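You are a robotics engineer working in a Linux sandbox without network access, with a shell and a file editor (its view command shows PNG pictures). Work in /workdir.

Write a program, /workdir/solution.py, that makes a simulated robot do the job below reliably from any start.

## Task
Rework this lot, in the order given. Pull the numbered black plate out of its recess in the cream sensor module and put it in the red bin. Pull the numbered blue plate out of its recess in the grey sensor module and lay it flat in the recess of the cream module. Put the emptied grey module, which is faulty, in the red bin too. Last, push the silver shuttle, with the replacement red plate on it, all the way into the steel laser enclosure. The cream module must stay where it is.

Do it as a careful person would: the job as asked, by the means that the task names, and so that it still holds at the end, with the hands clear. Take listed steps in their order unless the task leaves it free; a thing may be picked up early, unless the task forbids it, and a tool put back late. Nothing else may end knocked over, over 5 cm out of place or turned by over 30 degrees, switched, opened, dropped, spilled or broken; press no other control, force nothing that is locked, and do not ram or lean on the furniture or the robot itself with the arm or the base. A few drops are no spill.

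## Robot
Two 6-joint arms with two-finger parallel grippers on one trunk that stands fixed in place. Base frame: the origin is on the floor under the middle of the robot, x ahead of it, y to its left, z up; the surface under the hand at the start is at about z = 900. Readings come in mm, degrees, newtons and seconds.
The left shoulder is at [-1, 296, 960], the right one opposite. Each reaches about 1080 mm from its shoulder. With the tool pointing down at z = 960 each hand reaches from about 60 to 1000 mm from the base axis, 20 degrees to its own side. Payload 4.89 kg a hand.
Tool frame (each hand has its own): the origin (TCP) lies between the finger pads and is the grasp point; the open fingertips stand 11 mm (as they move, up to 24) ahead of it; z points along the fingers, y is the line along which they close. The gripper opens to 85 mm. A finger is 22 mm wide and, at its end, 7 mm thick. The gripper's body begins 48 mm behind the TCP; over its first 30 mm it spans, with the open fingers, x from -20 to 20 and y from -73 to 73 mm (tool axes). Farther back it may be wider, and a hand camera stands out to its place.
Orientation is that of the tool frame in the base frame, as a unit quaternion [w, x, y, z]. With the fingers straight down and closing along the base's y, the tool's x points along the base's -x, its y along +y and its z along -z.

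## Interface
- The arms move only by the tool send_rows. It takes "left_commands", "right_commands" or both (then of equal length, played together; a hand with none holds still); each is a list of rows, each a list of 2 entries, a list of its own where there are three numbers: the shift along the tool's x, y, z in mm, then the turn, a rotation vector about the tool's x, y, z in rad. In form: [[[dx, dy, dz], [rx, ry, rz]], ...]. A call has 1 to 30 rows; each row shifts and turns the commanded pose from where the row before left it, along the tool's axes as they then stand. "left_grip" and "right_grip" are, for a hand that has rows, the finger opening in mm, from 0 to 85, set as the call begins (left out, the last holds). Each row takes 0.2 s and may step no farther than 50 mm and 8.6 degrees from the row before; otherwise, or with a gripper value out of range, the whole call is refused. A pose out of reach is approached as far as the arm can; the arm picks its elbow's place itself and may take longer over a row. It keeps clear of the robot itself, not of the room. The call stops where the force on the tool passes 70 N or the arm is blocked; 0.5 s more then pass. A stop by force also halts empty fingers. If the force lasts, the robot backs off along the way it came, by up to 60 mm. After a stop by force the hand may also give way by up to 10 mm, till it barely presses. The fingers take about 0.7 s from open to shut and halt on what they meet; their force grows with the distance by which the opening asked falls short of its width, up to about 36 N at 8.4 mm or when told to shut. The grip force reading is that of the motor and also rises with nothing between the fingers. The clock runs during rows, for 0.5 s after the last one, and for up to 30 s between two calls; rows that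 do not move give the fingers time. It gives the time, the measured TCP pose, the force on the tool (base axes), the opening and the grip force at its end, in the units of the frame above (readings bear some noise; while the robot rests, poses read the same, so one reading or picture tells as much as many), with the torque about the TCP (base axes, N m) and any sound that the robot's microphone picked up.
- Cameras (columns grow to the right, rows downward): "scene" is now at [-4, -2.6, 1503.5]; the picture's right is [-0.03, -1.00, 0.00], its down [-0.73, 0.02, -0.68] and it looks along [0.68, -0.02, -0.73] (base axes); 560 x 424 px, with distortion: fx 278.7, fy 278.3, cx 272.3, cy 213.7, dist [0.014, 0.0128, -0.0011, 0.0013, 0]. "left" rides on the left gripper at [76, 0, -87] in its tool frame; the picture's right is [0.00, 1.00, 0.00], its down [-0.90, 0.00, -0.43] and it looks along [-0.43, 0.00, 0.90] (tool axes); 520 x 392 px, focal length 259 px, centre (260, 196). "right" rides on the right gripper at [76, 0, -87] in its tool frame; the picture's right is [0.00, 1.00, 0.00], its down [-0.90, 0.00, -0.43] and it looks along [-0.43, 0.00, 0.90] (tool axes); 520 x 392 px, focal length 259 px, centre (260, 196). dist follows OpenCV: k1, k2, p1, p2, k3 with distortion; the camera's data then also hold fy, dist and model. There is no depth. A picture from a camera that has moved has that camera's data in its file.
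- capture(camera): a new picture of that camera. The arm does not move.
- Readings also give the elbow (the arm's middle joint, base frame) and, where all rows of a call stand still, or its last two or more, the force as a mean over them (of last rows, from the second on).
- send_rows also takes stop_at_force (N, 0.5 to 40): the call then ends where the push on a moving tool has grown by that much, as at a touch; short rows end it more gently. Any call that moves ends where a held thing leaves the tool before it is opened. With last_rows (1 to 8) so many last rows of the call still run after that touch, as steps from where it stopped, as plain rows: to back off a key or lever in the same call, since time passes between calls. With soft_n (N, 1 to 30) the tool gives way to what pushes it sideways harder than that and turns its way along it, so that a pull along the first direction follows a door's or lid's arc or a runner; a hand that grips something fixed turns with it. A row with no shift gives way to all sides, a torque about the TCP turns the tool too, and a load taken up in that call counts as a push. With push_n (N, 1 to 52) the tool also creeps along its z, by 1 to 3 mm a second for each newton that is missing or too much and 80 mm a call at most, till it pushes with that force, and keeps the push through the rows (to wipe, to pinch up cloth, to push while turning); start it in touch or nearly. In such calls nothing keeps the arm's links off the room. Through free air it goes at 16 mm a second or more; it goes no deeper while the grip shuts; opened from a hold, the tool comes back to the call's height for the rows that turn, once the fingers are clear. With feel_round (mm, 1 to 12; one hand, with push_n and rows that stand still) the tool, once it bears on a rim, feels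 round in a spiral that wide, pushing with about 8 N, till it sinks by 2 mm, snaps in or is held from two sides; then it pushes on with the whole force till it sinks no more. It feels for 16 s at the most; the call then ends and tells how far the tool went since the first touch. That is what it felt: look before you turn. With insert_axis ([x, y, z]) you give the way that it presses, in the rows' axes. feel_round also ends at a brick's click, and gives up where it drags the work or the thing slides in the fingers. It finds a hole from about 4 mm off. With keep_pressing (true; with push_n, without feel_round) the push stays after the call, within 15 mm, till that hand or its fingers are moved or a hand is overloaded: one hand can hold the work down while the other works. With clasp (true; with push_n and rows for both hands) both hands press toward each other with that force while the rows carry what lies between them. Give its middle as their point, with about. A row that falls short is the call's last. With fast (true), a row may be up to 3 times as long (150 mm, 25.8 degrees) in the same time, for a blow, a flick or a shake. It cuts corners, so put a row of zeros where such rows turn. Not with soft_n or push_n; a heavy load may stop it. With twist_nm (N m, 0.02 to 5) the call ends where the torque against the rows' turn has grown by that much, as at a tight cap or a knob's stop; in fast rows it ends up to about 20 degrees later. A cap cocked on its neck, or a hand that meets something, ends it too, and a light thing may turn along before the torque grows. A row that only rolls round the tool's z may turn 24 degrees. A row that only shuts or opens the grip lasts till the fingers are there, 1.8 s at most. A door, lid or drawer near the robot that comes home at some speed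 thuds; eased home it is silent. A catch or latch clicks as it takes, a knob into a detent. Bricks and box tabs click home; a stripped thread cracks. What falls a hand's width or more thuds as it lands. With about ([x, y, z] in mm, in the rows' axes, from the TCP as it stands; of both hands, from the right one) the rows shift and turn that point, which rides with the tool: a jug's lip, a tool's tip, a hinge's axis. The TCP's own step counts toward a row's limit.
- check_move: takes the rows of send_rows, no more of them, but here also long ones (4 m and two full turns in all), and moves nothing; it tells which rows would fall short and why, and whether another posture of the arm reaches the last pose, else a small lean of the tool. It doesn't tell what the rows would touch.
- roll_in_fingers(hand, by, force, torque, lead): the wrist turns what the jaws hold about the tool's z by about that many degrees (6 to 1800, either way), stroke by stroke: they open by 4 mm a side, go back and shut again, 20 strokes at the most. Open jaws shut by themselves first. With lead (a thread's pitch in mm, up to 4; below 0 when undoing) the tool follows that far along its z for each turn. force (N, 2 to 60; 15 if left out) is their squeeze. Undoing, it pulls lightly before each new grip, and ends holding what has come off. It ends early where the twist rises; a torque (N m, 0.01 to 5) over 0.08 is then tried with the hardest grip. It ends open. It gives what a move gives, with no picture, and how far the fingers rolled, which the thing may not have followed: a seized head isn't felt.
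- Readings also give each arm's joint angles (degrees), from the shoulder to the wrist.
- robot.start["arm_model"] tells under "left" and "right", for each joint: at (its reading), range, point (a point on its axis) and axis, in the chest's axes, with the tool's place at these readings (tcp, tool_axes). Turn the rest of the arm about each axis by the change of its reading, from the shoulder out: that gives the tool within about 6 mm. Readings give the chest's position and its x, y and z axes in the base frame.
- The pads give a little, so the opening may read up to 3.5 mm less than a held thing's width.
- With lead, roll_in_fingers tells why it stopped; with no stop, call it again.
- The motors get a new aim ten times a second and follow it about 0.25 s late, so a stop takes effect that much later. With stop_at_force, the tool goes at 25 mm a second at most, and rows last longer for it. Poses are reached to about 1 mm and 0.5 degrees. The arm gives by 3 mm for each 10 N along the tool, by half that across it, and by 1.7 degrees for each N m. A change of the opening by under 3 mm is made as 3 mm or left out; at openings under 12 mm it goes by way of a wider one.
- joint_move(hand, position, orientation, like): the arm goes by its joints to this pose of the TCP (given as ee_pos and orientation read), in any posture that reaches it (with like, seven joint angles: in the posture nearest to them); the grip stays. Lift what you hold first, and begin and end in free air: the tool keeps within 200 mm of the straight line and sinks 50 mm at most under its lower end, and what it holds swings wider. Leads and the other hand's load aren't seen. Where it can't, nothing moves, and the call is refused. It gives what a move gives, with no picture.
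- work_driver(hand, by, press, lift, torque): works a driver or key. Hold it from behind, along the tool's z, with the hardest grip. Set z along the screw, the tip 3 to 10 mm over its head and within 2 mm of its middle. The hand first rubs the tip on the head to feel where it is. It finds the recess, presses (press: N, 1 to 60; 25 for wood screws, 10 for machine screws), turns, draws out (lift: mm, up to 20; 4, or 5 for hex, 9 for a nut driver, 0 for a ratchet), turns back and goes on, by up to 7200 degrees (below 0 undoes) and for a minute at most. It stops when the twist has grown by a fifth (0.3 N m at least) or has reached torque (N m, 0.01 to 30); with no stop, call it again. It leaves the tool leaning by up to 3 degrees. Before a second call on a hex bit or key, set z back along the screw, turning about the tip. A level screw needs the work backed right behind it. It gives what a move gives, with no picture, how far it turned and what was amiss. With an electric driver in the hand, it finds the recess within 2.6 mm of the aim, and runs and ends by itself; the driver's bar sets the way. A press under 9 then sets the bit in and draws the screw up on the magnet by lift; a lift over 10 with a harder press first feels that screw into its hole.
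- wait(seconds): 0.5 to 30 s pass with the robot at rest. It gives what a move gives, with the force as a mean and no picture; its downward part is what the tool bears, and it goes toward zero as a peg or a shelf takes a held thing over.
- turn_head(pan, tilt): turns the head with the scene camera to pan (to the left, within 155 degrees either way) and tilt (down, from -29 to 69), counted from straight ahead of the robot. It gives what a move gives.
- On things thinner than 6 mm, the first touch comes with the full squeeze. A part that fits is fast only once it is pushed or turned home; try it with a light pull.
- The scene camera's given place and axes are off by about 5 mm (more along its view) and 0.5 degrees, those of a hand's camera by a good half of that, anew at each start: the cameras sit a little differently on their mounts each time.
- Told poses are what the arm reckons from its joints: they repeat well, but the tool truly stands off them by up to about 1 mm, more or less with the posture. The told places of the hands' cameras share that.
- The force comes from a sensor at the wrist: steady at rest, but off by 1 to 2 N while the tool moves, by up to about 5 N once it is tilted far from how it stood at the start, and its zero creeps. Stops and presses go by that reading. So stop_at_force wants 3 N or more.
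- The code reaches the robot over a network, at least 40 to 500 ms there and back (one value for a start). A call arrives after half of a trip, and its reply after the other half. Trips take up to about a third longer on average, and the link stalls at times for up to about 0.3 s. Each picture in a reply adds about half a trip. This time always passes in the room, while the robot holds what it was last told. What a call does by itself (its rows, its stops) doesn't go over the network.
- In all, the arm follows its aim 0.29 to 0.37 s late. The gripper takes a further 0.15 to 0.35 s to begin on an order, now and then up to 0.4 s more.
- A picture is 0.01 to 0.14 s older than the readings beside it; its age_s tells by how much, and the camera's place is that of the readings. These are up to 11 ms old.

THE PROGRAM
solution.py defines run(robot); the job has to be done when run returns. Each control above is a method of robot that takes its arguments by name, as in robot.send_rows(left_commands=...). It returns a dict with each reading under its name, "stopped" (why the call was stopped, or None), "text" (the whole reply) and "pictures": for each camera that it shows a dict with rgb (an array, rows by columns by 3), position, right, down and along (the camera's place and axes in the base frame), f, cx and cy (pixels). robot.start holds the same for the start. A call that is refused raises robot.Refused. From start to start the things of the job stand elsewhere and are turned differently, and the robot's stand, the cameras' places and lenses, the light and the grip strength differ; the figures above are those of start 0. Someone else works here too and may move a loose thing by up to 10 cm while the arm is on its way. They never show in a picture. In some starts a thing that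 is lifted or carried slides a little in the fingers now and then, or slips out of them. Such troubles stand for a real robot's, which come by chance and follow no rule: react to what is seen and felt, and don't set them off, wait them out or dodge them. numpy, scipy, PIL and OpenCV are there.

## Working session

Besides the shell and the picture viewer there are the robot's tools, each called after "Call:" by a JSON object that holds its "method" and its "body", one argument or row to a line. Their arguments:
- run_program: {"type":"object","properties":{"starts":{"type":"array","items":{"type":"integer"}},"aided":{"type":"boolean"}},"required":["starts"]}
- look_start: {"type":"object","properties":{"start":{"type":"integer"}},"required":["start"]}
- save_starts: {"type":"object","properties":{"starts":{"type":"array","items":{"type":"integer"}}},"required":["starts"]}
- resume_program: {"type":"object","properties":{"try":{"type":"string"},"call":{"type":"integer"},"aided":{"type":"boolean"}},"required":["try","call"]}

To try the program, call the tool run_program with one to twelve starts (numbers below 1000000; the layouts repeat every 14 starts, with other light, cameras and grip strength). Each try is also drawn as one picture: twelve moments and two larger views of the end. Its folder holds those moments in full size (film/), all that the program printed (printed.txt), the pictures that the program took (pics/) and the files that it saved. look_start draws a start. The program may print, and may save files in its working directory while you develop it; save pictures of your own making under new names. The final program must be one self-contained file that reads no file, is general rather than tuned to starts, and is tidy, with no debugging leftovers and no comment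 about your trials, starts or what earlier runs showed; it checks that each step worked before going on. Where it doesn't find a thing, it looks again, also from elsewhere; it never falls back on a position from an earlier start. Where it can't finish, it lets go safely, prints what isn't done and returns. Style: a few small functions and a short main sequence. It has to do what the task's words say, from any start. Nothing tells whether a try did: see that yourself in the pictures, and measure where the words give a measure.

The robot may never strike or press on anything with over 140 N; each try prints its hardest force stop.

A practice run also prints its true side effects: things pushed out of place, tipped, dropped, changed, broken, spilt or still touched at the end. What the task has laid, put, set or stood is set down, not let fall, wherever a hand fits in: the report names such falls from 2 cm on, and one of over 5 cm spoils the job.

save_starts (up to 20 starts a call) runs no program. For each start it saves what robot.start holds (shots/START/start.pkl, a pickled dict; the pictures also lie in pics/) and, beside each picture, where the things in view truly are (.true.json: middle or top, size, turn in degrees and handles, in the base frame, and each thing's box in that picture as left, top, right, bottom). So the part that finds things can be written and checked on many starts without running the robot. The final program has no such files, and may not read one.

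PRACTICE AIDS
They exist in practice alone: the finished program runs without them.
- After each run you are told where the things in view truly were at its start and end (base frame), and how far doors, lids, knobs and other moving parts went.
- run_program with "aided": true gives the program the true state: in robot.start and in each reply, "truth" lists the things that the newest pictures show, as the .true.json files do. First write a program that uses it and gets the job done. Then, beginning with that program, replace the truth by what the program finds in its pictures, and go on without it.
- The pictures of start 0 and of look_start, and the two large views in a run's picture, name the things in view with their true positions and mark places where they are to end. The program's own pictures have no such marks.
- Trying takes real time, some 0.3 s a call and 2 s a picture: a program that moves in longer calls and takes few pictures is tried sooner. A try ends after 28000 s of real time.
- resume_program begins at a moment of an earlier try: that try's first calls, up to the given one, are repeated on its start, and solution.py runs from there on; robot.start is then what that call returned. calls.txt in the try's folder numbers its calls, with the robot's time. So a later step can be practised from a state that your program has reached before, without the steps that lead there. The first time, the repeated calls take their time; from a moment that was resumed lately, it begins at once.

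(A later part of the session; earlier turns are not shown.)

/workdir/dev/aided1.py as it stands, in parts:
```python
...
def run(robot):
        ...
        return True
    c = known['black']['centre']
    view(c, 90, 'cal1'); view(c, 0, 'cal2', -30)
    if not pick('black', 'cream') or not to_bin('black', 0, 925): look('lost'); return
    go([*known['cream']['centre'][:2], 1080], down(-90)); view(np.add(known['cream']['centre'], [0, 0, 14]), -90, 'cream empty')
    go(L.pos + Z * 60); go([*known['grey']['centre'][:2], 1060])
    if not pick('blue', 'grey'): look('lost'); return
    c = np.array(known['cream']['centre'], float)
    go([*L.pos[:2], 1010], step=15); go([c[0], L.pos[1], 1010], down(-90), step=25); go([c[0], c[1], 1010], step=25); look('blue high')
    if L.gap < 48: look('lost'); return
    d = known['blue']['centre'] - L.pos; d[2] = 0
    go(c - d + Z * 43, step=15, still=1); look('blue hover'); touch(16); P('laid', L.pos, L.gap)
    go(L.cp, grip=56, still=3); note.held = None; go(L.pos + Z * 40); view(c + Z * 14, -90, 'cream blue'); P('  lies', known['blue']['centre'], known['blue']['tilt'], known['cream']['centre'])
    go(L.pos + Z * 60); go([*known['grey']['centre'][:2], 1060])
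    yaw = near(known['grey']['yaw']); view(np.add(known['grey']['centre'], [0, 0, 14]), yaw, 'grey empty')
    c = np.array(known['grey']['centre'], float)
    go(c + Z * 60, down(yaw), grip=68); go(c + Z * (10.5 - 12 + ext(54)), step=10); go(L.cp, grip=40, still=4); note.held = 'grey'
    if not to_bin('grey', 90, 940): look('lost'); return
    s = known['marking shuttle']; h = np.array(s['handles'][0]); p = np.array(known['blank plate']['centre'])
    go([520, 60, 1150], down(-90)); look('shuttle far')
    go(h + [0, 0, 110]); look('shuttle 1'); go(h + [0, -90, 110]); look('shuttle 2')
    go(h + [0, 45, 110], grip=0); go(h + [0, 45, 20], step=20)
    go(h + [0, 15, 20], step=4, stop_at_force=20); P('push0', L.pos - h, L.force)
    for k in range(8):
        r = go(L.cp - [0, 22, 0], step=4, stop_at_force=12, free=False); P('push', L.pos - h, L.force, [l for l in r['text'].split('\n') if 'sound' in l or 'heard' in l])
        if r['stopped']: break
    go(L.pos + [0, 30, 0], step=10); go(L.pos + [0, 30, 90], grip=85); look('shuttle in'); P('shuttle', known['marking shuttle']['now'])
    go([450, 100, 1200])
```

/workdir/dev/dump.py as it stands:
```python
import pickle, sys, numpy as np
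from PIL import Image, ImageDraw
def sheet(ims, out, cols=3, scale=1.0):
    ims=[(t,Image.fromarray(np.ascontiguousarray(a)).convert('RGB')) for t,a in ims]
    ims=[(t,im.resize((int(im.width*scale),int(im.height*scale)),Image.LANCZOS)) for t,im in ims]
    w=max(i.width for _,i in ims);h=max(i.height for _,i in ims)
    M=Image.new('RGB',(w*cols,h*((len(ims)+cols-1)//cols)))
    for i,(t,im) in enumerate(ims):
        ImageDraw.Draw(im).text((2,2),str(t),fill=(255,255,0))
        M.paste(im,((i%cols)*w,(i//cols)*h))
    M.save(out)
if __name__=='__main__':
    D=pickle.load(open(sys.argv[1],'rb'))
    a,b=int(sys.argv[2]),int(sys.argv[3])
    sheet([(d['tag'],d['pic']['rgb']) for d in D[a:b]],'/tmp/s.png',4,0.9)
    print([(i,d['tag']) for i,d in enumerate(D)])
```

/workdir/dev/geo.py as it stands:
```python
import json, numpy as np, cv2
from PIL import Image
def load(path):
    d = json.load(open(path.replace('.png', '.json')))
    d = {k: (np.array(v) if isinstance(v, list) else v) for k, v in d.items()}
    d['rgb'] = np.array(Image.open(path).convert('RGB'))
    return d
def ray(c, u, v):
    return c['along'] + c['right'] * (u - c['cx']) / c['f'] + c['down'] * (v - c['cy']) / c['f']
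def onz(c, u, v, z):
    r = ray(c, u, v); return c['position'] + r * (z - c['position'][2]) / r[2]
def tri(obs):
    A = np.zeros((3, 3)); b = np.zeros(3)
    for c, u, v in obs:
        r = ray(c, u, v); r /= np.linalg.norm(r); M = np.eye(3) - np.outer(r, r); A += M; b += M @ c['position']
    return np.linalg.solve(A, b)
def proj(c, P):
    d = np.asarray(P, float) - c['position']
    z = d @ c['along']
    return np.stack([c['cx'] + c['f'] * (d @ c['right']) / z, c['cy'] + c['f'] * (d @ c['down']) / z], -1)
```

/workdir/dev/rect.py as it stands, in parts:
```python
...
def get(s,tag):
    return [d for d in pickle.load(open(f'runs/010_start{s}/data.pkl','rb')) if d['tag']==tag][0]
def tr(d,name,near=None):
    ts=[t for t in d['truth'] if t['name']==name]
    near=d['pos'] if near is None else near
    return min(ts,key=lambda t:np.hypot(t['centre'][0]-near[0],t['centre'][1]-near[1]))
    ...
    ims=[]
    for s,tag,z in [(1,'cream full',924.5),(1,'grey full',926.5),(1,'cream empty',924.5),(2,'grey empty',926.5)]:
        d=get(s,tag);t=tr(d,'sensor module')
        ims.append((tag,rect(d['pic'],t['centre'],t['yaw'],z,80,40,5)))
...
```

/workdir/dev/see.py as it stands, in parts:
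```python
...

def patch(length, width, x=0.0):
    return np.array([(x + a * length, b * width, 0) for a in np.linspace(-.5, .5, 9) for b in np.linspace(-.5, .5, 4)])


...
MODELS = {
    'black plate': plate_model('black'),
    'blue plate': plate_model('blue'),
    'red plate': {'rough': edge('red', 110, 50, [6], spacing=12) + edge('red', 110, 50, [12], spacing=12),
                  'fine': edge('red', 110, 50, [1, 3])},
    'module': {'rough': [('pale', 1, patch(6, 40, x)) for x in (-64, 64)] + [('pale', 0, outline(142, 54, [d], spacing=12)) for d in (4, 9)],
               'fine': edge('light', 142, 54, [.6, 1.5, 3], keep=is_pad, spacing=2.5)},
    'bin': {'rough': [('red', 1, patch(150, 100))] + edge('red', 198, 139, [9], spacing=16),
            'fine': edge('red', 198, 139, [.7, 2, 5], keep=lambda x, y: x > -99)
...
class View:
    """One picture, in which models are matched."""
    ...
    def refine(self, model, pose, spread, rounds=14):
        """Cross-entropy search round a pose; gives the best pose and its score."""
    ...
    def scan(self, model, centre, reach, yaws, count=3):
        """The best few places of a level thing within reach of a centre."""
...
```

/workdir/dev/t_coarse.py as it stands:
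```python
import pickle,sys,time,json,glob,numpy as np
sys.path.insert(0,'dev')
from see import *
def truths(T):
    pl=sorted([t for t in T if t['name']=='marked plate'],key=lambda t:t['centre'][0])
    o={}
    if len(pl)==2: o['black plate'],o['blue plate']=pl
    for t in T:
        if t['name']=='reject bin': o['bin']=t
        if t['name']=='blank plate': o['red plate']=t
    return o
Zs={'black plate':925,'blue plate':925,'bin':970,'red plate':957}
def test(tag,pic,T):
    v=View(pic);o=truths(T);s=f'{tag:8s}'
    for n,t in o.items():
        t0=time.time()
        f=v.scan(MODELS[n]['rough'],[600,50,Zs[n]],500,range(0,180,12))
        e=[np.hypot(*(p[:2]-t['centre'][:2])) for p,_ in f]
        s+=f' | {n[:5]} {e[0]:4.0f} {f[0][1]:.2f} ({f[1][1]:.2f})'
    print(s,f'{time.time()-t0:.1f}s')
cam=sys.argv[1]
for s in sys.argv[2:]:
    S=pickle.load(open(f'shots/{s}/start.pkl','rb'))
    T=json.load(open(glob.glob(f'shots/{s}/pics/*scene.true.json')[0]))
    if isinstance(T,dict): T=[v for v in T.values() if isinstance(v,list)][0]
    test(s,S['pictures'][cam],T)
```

View /tmp/s.png

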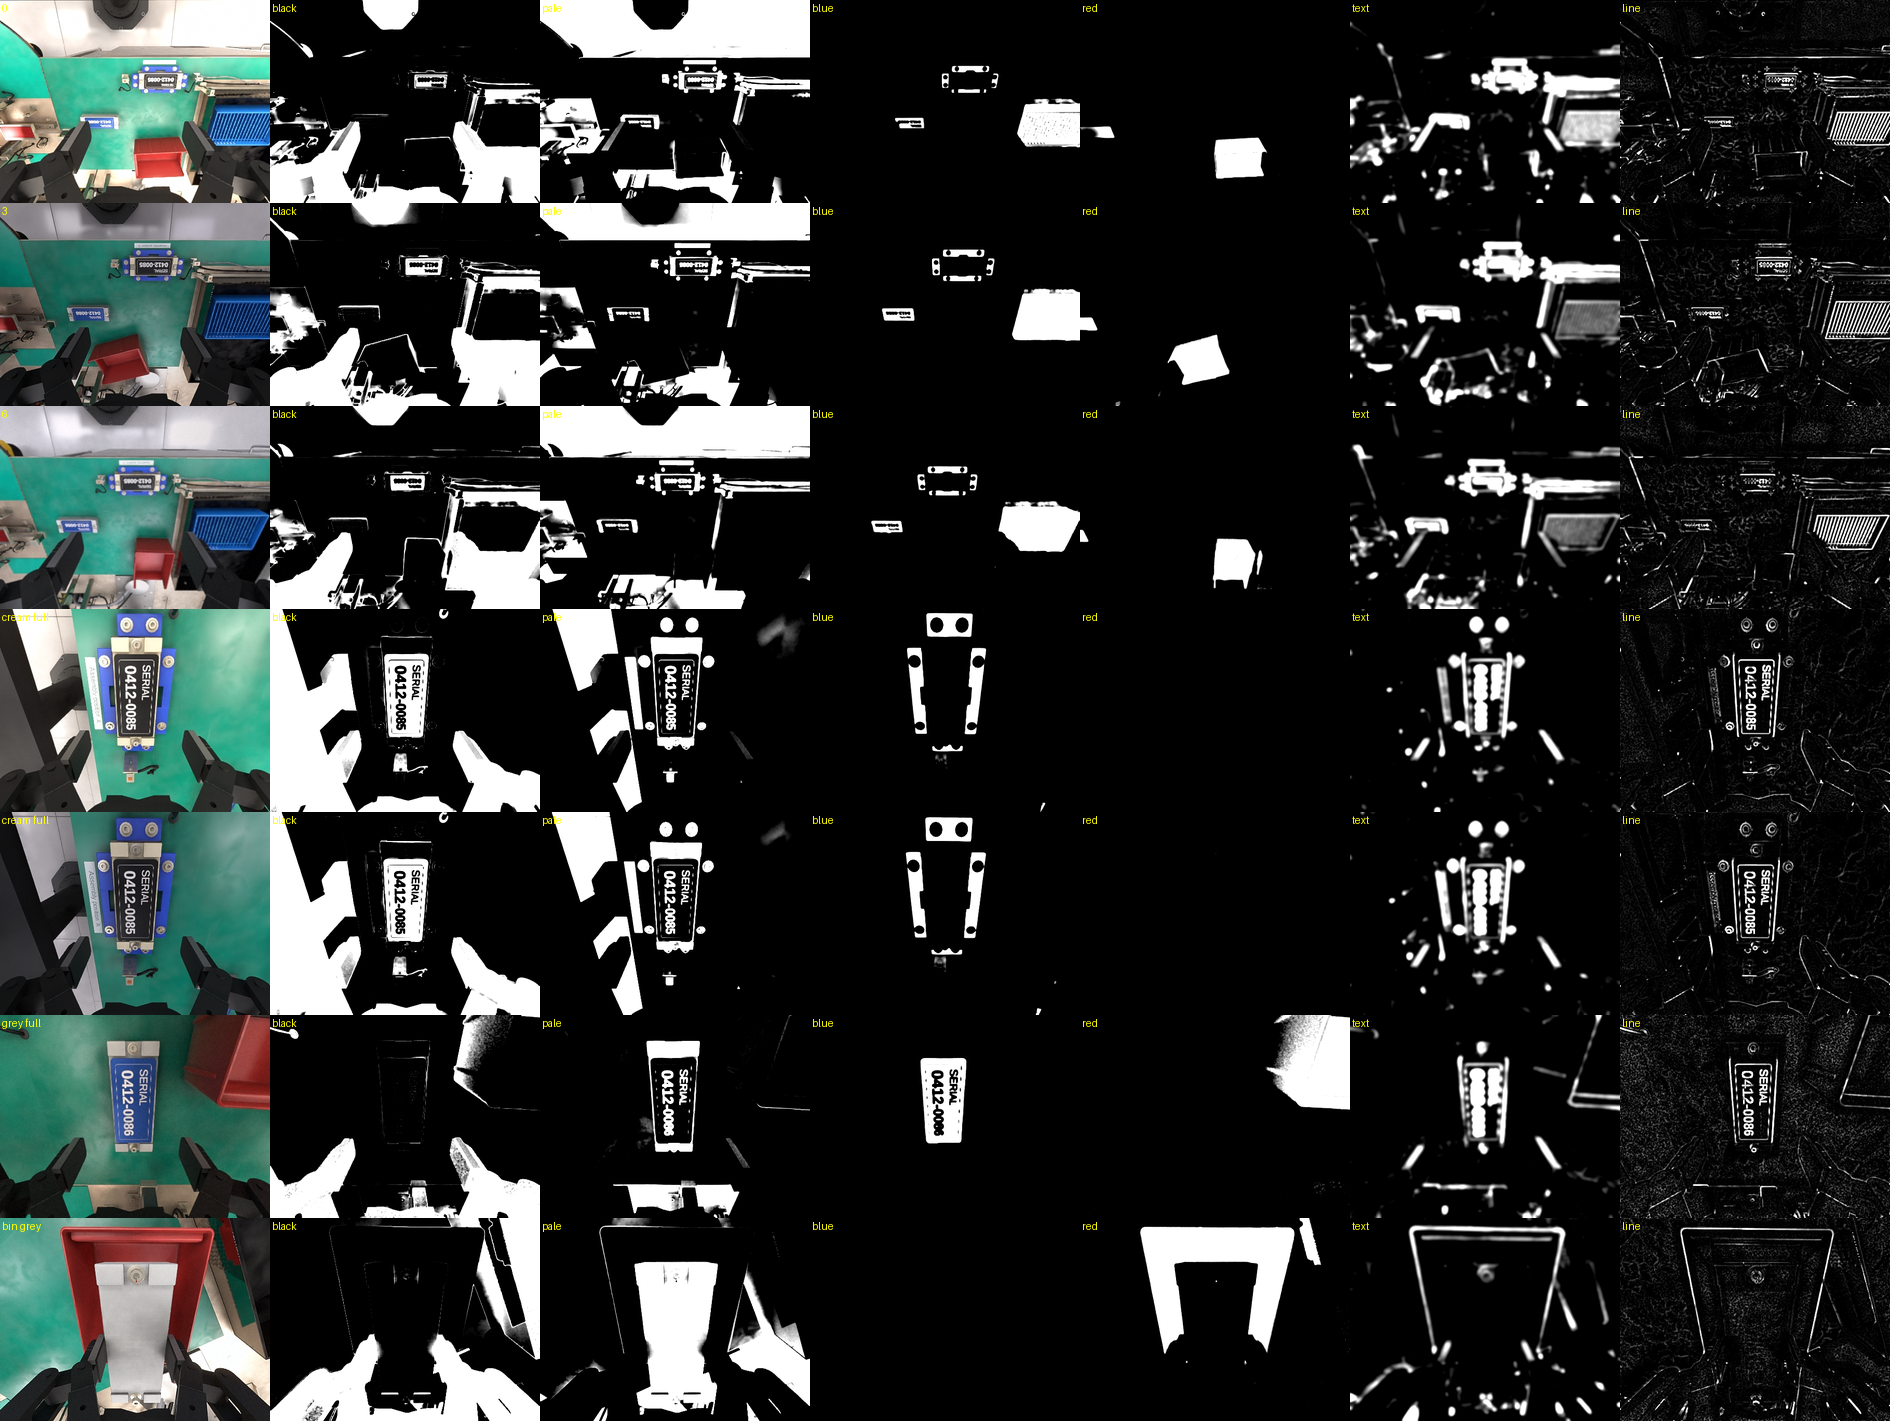

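```bash
cd /workdir && python - <<'E'
s=open('dev/see.py').read()
s=s.replace("""def patch(length, width, x=0.0):
    return np.array([(x + a * length, b * width, 0)""","""def patch(length, width, x=0.0, y=0.0):
    return np.array([(x + a * length, y + b * width, 0)""")
s=s.replace("""    'bin': {""","""    'nest': {'rough': [('blue', 1, patch(70, 8, y=y)) for y in (-39, 39)] + [('blue', 1, patch(12, 34, x)) for x in (-84, 84)]
             + [('blue', 0, patch(130, 40))]},
    'bin': {""")
open('dev/see.py','w').write(s)
s=open('dev/t_coarse.py').read()
s=s.replace("o['black plate'],o['blue plate']=pl","o['nest'],o['blue plate']=pl").replace("Zs={","Zs={'nest':914,")
open('dev/t_coarse.py','w').write(s)
E
python dev/t_coarse.py left $(seq 0 13) | cut -c1-60; python dev/t_coarse.py scene $(seq 0 13)| cut -c1-60
cat > dev/t_fine.py <<'E'
import pickle,sys,time,numpy as np
sys.path.insert(0,'dev')
from see import *
from rect import tr
np.set_printoptions(precision=1,suppress=True,floatmode='fixed')
def locate(v,name,c,reach,tilt=0):
    yaws=range(0,360 if name=='bin' else 180,12)
    f=v.scan(MODELS[name]['rough'],c,reach,yaws)
    out=[]
    for p,s in f[:2]:
        for flip in ((0,180) if name=='bin' else (0,)):
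            q,t=v.refine(MODELS[name]['fine'],p+[0,0,0,flip,0,0],[2,2,2,1.5,tilt,tilt]);out.append((q,t,s))
    return max(out,key=lambda o:o[1]),f[1][1]
def rep(d,name,tn,dz,tilt=0):
    v=View(d['pic']);t=tr(d,tn);c=np.array(t['centre'])+[0,0,dz]
    t0=time.time()
    (p,s,rs),r2=locate(v,name,c+[3,-2,0],100,tilt)
    R=Rot.from_quat(d['quat'])
    e=R.inv().apply(p[:3]-c)
    dy=(p[3]-t['yaw']-(90 if name=='bin' else 0)+90)%180-90 if name!='bin' else (p[3]-t['yaw']-90+180)%360-180
    print(f"{d['tag']:16s}{name:12s} e(tool) {e} yaw {dy:5.1f} tilt {p[4:]} ({t['tilt']}) fine {s:.2f} rough {rs:.2f} ({r2:.2f}) {time.time()-t0:.1f}s")
for s in sys.argv[1:]:
    print('start',s)
    for d in pickle.load(open(f'runs/010_start{s}/data.pkl','rb')):
        g=d['tag']
        if g in('cal1','cream full','cream dragged'): rep(d,'black plate','marked plate',1.5)
        if g in('grey full','cream blue'): rep(d,'blue plate','marked plate',1.5)
        if g in('black held',): rep(d,'black plate','marked plate',1.5,3)
        if g in('blue high','blue hover'): rep(d,'blue plate','marked plate',1.5,3)
        if g in('cal1','cream full','cream empty','grey full','cream blue','grey empty'): rep(d,'module','sensor module',13.5)
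        if g.startswith('bin'): rep(d,'bin','reject bin',45)
        if g in('shuttle 1','shuttle 2','shuttle in'): rep(d,'red plate','blank plate',2)
E
python dev/t_fine.py 1 2
```

```text
0        | nest    4 0.28 (0.07) | blue     2 0.62 (0.40) | 
1        | nest    4 0.23 (0.04) | blue     4 0.75 (0.50) | 
2        | nest    3 0.23 (0.03) | blue     5 0.78 (0.47) | 
3        | nest    2 0.34 (0.02) | blue     1 0.78 (0.40) | 
4        | nest    4 0.32 (0.03) | blue     4 0.78 (0.49) | 
5        | nest    5 0.32 (0.05) | blue     5 0.71 (0.50) | 
6        | nest    5 0.25 (0.05) | blue     9 0.80 (0.45) | 
7        | nest    6 0.30 (0.02) | blue     3 0.79 (0.49) | 
8        | nest    2 0.21 (0.02) | blue     1 0.72 (0.47) | 
9        | nest    8 0.29 (0.03) | blue     3 0.62 (0.50) | 
10       | nest    7 0.37 (0.03) | blue     3 0.81 (0.49) | 
11       | nest    2 0.30 (0.05) | blue     4 0.80 (0.48) | 
12       | nest    2 0.28 (0.04) | blue     2 0.77 (0.46) | 
13       | nest    1 0.26 (0.05) | blue     3 0.69 (0.34) | 
0        | nest    4 0.15 (0.03) | blue     3 0.41 (0.33) | 
1        | nest    4 0.12 (0.02) | blue     6 0.67 (0.41) | 
2        | nest    9 0.20 (0.02) | blue    14 0.71 (0.42) | 
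3        | nest   12 0.25 (0.02) | blue     8 0.76 (0.47) | 
4        | nest   10 0.13 (0.02) | blue    10 0.56 (0.36) | 
5        | nest    1 0.18 (0.02) | blue     5 0.45 (0.36) | 
6        | nest   13 0.46 (0.02) | blue     7 0.74 (0.45) | 
7        | nest   18 0.13 (0.00) | blue    19 0.67 (0.38) | 
8        | nest    4 0.21 (0.02) | blue     3 0.61 (0.39) | 
9        | nest   16 0.17 (0.02) | blue    10 0.71 (0.43) | 
10       | nest   15 0.20 (0.02) | blue    12 0.67 (0.42) | 
11       | nest    7 0.30 (0.02) | blue    14 0.71 (0.42) | 
12       | nest    4 0.31 (0.03) | blue     5 0.64 (0.39) | 
13       | nest    9 0.11 (0.02) | blue   320 0.32 (0.25) | 
start 1
cal1            black plate  e(tool) [-0.4 -0.1  3.3] yaw  -0.2 tilt [0.0 0.0] (0) fine 0.68 rough 0.41 (0.23) 0.1s
cal1            module       e(tool) [-0.2 -0.2  2.6] yaw  -0.2 tilt [0.0 0.0] (0) fine 0.60 rough 0.64 (0.64) 0.1s
cream full      black plate  e(tool) [-0.8 -2.2  3.3] yaw  -0.2 tilt [0.0 0.0] (0) fine 0.69 rough 0.45 (0.13) 0.1s
cream full      module       e(tool) [-0.5 -2.0  2.9] yaw  -0.3 tilt [0.0 0.0] (0) fine 0.70 rough 0.77 (0.56) 0.1s
cream dragged   black plate  e(tool) [-0.4 -1.3  2.8] yaw  -0.2 tilt [0.0 0.0] (0) fine 0.72 rough 0.32 (0.15) 0.1s
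black held      black plate  e(tool) [-0.7 -1.9  3.0] yaw  -0.3 tilt [ 0.0 -4.7] (5) fine 0.71 rough 0.29 (0.08) 0.1s
bin black       bin          e(tool) [ 0.2 -1.3  4.0] yaw  -0.6 tilt [0.0 0.0] (0) fine 0.58 rough 0.36 (0.20) 0.3s
bin after black bin          e(tool) [ 0.3 -1.6  3.4] yaw  -0.6 tilt [0.0 0.0] (0) fine 0.73 rough 0.63 (0.44) 0.3s
cream empty     module       e(tool) [-0.7 -1.7  2.8] yaw  -0.2 tilt [0.0 0.0] (0) fine 0.70 rough 0.75 (0.61) 0.1s
grey full       blue plate   e(tool) [-0.4 -1.8  2.8] yaw  -0.2 tilt [0.0 0.0] (0) fine 0.65 rough 0.50 (0.17) 0.1s
grey full       module       e(tool) [-0.4 -1.6  2.8] yaw  -0.2 tilt [0.0 0.0] (0) fine 0.80 rough 0.96 (0.32) 0.1s
blue high       blue plate   e(tool) [-0.9 -1.9  3.5] yaw  -0.1 tilt [-0.0 -3.6] (4) fine 0.68 rough 0.34 (0.14) 0.2s
blue hover      blue plate   e(tool) [-0.4 -1.8  3.8] yaw  -0.1 tilt [ 0.0 -3.6] (4) fine 0.66 rough 0.26 (0.08) 0.1s
cream blue      blue plate   e(tool) [-22.1  -6.6  -1.9] yaw   0.4 tilt [0.0 0.0] (0) fine 0.24 rough 0.17 (0.17) 0.2s
cream blue      module       e(tool) [-0.6 -1.6  2.7] yaw  -0.3 tilt [0.0 0.0] (0) fine 0.69 rough 0.79 (0.56) 0.2s
grey empty      module       e(tool) [-0.7 -1.7  3.2] yaw  -0.2 tilt [0.0 0.0] (0) fine 0.80 rough 0.98 (0.59) 0.2s
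bin grey        bin          e(tool) [ 1.8 -1.4  3.7] yaw  -0.6 tilt [0.0 0.0] (0) fine 0.54 rough 0.25 (0.20) 0.5s
bin after grey  bin          e(tool) [ 1.9 -1.2  2.6] yaw  -0.4 tilt [0.0 0.0] (0) fine 0.86 rough 0.77 (0.34) 0.4s
shuttle 1       red plate    e(tool) [ 6.7 -2.7 -2.8] yaw  -0.1 tilt [0.0 0.0] (0) fine 0.91 rough 1.00 (0.29) 0.2s
shuttle 2       red plate    e(tool) [ 3.5 -2.4 -1.5] yaw  -0.6 tilt [0.0 0.0] (0) fine 0.93 rough 1.00 (0.30) 0.2s
shuttle in      red plate    e(tool) [ 7.4 -2.9 -1.5] yaw  -0.1 tilt [0.0 0.0] (0) fine 0.60 rough 0.37 (0.37) 0.2s
start 2
cal1            black plate  e(tool) [ 1.0 -2.3  0.3] yaw   0.1 tilt [0.0 0.0] (0) fine 0.70 rough 0.51 (0.23) 0.3s
cal1            module       e(tool) [ 1.1 -2.5 -1.1] yaw   0.2 tilt [0.0 0.0] (0) fine 0.61 rough 0.76 (0.58) 0.2s
cream full      black plate  e(tool) [-0.1 -2.9  0.2] yaw   0.2 tilt [0.0 0.0] (0) fine 0.66 rough 0.51 (0.17) 0.3s
cream full      module       e(tool) [ 0.3 -2.7 -1.0] yaw   0.2 tilt [0.0 0.0] (0) fine 0.70 rough 0.79 (0.59) 0.2s
cream dragged   black plate  e(tool) [ 0.0 -2.0 -0.6] yaw   0.0 tilt [0.0 0.0] (0) fine 0.73 rough 0.32 (0.12) 0.2s
black held      black plate  e(tool) [-0.4 -2.0  1.0] yaw   0.1 tilt [0.6 0.0] (1) fine 0.74 rough 0.26 (0.07) 0.3s
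bin black       bin          e(tool) [ 0.8 -3.7  0.8] yaw   0.6 tilt [0.0 0.0] (0) fine 0.60 rough 0.40 (0.17) 0.4s
bin after black bin          e(tool) [ 0.6 -3.5  0.8] yaw   0.6 tilt [0.0 0.0] (0) fine 0.74 rough 0.66 (0.43) 0.3s
cream empty     module       e(tool) [ 0.0 -2.4 -0.3] yaw   0.1 tilt [0.0 0.0] (0) fine 0.69 rough 0.81 (0.60) 0.1s
grey full       blue plate   e(tool) [-0.2 -2.4  0.1] yaw   0.2 tilt [0.0 0.0] (0) fine 0.62 rough 0.58 (0.17) 0.1s
grey full       module       e(tool) [ 0.2 -2.2 -0.3] yaw   0.2 tilt [0.0 0.0] (0) fine 0.76 rough 0.98 (0.29) 0.1s
blue high       blue plate   e(tool) [ 0.4 -2.0  0.5] yaw  -0.1 tilt [ 0.5 -1.3] (1) fine 0.70 rough 0.44 (0.11) 0.1s
blue hover      blue plate   e(tool) [ 0.2 -2.7  0.9] yaw  -0.1 tilt [ 0.5 -1.3] (1) fine 0.69 rough 0.27 (0.06) 0.2s
cream blue      blue plate   e(tool) [-0.6 -8.2 -0.9] yaw  -0.5 tilt [0.0 0.0] (0) fine 0.46 rough 0.47 (0.17) 0.2s
cream blue      module       e(tool) [-0.1 -2.3 -0.7] yaw   0.1 tilt [0.0 0.0] (0) fine 0.70 rough 0.80 (0.58) 0.2s
grey empty      module       e(tool) [-0.1 -2.5 -0.5] yaw   0.0 tilt [0.0 0.0] (0) fine 0.75 rough 0.98 (0.56) 0.1s
bin grey        bin          e(tool) [ 1.4 -2.1  1.5] yaw   0.7 tilt [0.0 0.0] (0) fine 0.54 rough 0.24 (0.20) 0.3s
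bin after grey  bin          e(tool) [ 1.4 -2.2  0.1] yaw   0.7 tilt [0.0 0.0] (0) fine 0.82 rough 0.79 (0.38) 0.3s
shuttle 1       red plate    e(tool) [ 4.7 -1.6 -4.3] yaw   0.3 tilt [0.0 0.0] (0) fine 0.88 rough 1.00 (0.34) 0.1s
shuttle 2       red plate    e(tool) [ 4.1 -1.9 -5.5] yaw  -0.2 tilt [0.0 0.0] (0) fine 0.94 rough 1.00 (0.34) 0.1s
shuttle in      red plate    e(tool) [ 9.9 -1.3 -7.3] yaw   0.3 tilt [0.0 0.0] (0) fine 0.66 rough 0.62 (0.28) 0.1s
```

```bash
cd /workdir && python - <<'E'
import json,glob,numpy as np
for s in range(14):
    T=json.load(open(glob.glob(f'shots/{s}/pics/*scene.true.json')[0]))
    if isinstance(T,dict): T=[v for v in T.values() if isinstance(v,list)][0]
    b=[t for t in T if t['name']=='reject bin'][0]
    ms=sorted([t for t in T if t['name']=='sensor module'],key=lambda t:t['centre'][0])
    a=np.radians(b['yaw']);u=np.array([np.cos(a),np.sin(a)]);v=np.array([-u[1],u[0]])
    P=np.array([b['centre'][:2]+u*i+v*j for i in np.linspace(-70,70,71) for j in np.linspace(-100,100,101)])
    o=[]
    for m in ms:
        d=P-m['centre'][:2]
        k=np.abs(d[:,1])<35
        o.append((round(np.abs(d[k,0]).min()) if k.any() else None, round(np.linalg.norm(d,axis=1).min())))
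    print(s,[m['centre'][:2] for m in ms],b['centre'][:2],b['yaw'],o)
E
```

```text
0 [[425.0, 201.0], [590.0, -20.0]] [748.0, 214.0] -176.0 [(251, 253), (None, 161)]
1 [[425.0, 251.0], [590.0, 30.0]] [756.0, 272.0] -64.0 [(213, 214), (None, 172)]
2 [[425.0, 251.0], [590.0, 30.0]] [727.0, 149.0] 176.0 [(237, 238), (60, 65)]
3 [[425.0, 251.0], [590.0, 30.0]] [785.0, 136.0] 19.0 [(286, 265), (146, 149)]
4 [[425.0, 251.0], [590.0, 30.0]] [737.0, 283.0] -80.0 [(210, 213), (None, 177)]
5 [[425.0, 201.0], [590.0, -20.0]] [730.0, 235.0] 58.0 [(183, 185), (None, 220)]
6 [[475.0, 201.0], [640.0, -20.0]] [807.0, 261.0] 88.0 [(230, 230), (None, 224)]
7 [[475.0, 301.0], [640.0, 80.0]] [702.0, 280.0] 167.0 [(152, 156), (None, 109)]
8 [[425.0, 251.0], [590.0, 30.0]] [619.0, 240.0] -41.0 [(81, 86), (None, 90)]
9 [[425.0, 251.0], [590.0, 30.0]] [633.0, 259.0] -103.0 [(96, 101), (None, 163)]
10 [[425.0, 251.0], [590.0, 30.0]] [740.0, 219.0] 103.0 [(202, 202), (None, 120)]
11 [[425.0, 201.0], [590.0, -20.0]] [757.0, 157.0] -142.0 [(215, 215), (None, 171)]
12 [[475.0, 251.0], [640.0, 30.0]] [752.0, 286.0] 133.0 [(156, 157), (None, 162)]
13 [[475.0, 251.0], [640.0, 30.0]] [641.0, 247.0] 71.0 [(50, 58), (None, 136)]
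```

```bash
cd /workdir && python - <<'E'
import json,glob,numpy as np
for s in (2,7,8,9,13):
    T=json.load(open(glob.glob(f'shots/{s}/pics/*scene.true.json')[0]))
    if isinstance(T,dict): T=[v for v in T.values() if isinstance(v,list)][0]
    b=[t for t in T if t['name']=='reject bin'][0]
    ms=sorted([t for t in T if t['name']=='sensor module'],key=lambda t:t['centre'][0])
    a=np.radians(b['yaw']);u=np.array([np.cos(a),np.sin(a)]);v=np.array([-u[1],u[0]])
    P=np.array([b['centre'][:2]+u*i+v*j for i in np.linspace(-70,70,71) for j in np.linspace(-100,100,101)])
    for m in ms:
        d=P-m['centre'][:2];o=[]
        for sh in (-20,0,20):
            k=np.abs(d[:,1]-sh)<18
            o.append(round(np.abs(d[k,0]).min()) if k.any() else None)
        print(s,m['centre'][:2],o,'nearest',d[np.linalg.norm(d,axis=1).argmin()].round())
E
python - <<'E'
import sys,pickle
sys.path.insert(0,'/workdir/dev')
from dump import sheet
S=pickle.load(open('/workdir/shots/13/start.pkl','rb'))
sheet([('13',S['pictures']['left']['rgb'][80:320,150:400]),('13',S['pictures']['scene']['rgb'][100:300,50:300])],'/tmp/s.png',2,3)
E
```

```text
2 [425.0, 251.0] [236, 238, 239] nearest [238. -17.]
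2 [590.0, 30.0] [None, 148, 60] nearest [60. 24.]
7 [475.0, 301.0] [152, 156, 161] nearest [152. -34.]
7 [640.0, 80.0] [None, None, None] nearest [ 24. 106.]
8 [425.0, 251.0] [78, 95, 114] nearest [ 76. -41.]
8 [590.0, 30.0] [None, None, None] nearest [16. 89.]
9 [425.0, 251.0] [95, 100, 104] nearest [ 98. -22.]
9 [590.0, 30.0] [None, None, None] nearest [ 37. 159.]
13 [475.0, 251.0] [49, 56, 62] nearest [ 55. -19.]
13 [640.0, 30.0] [None, None, None] nearest [ 44. 128.]
```

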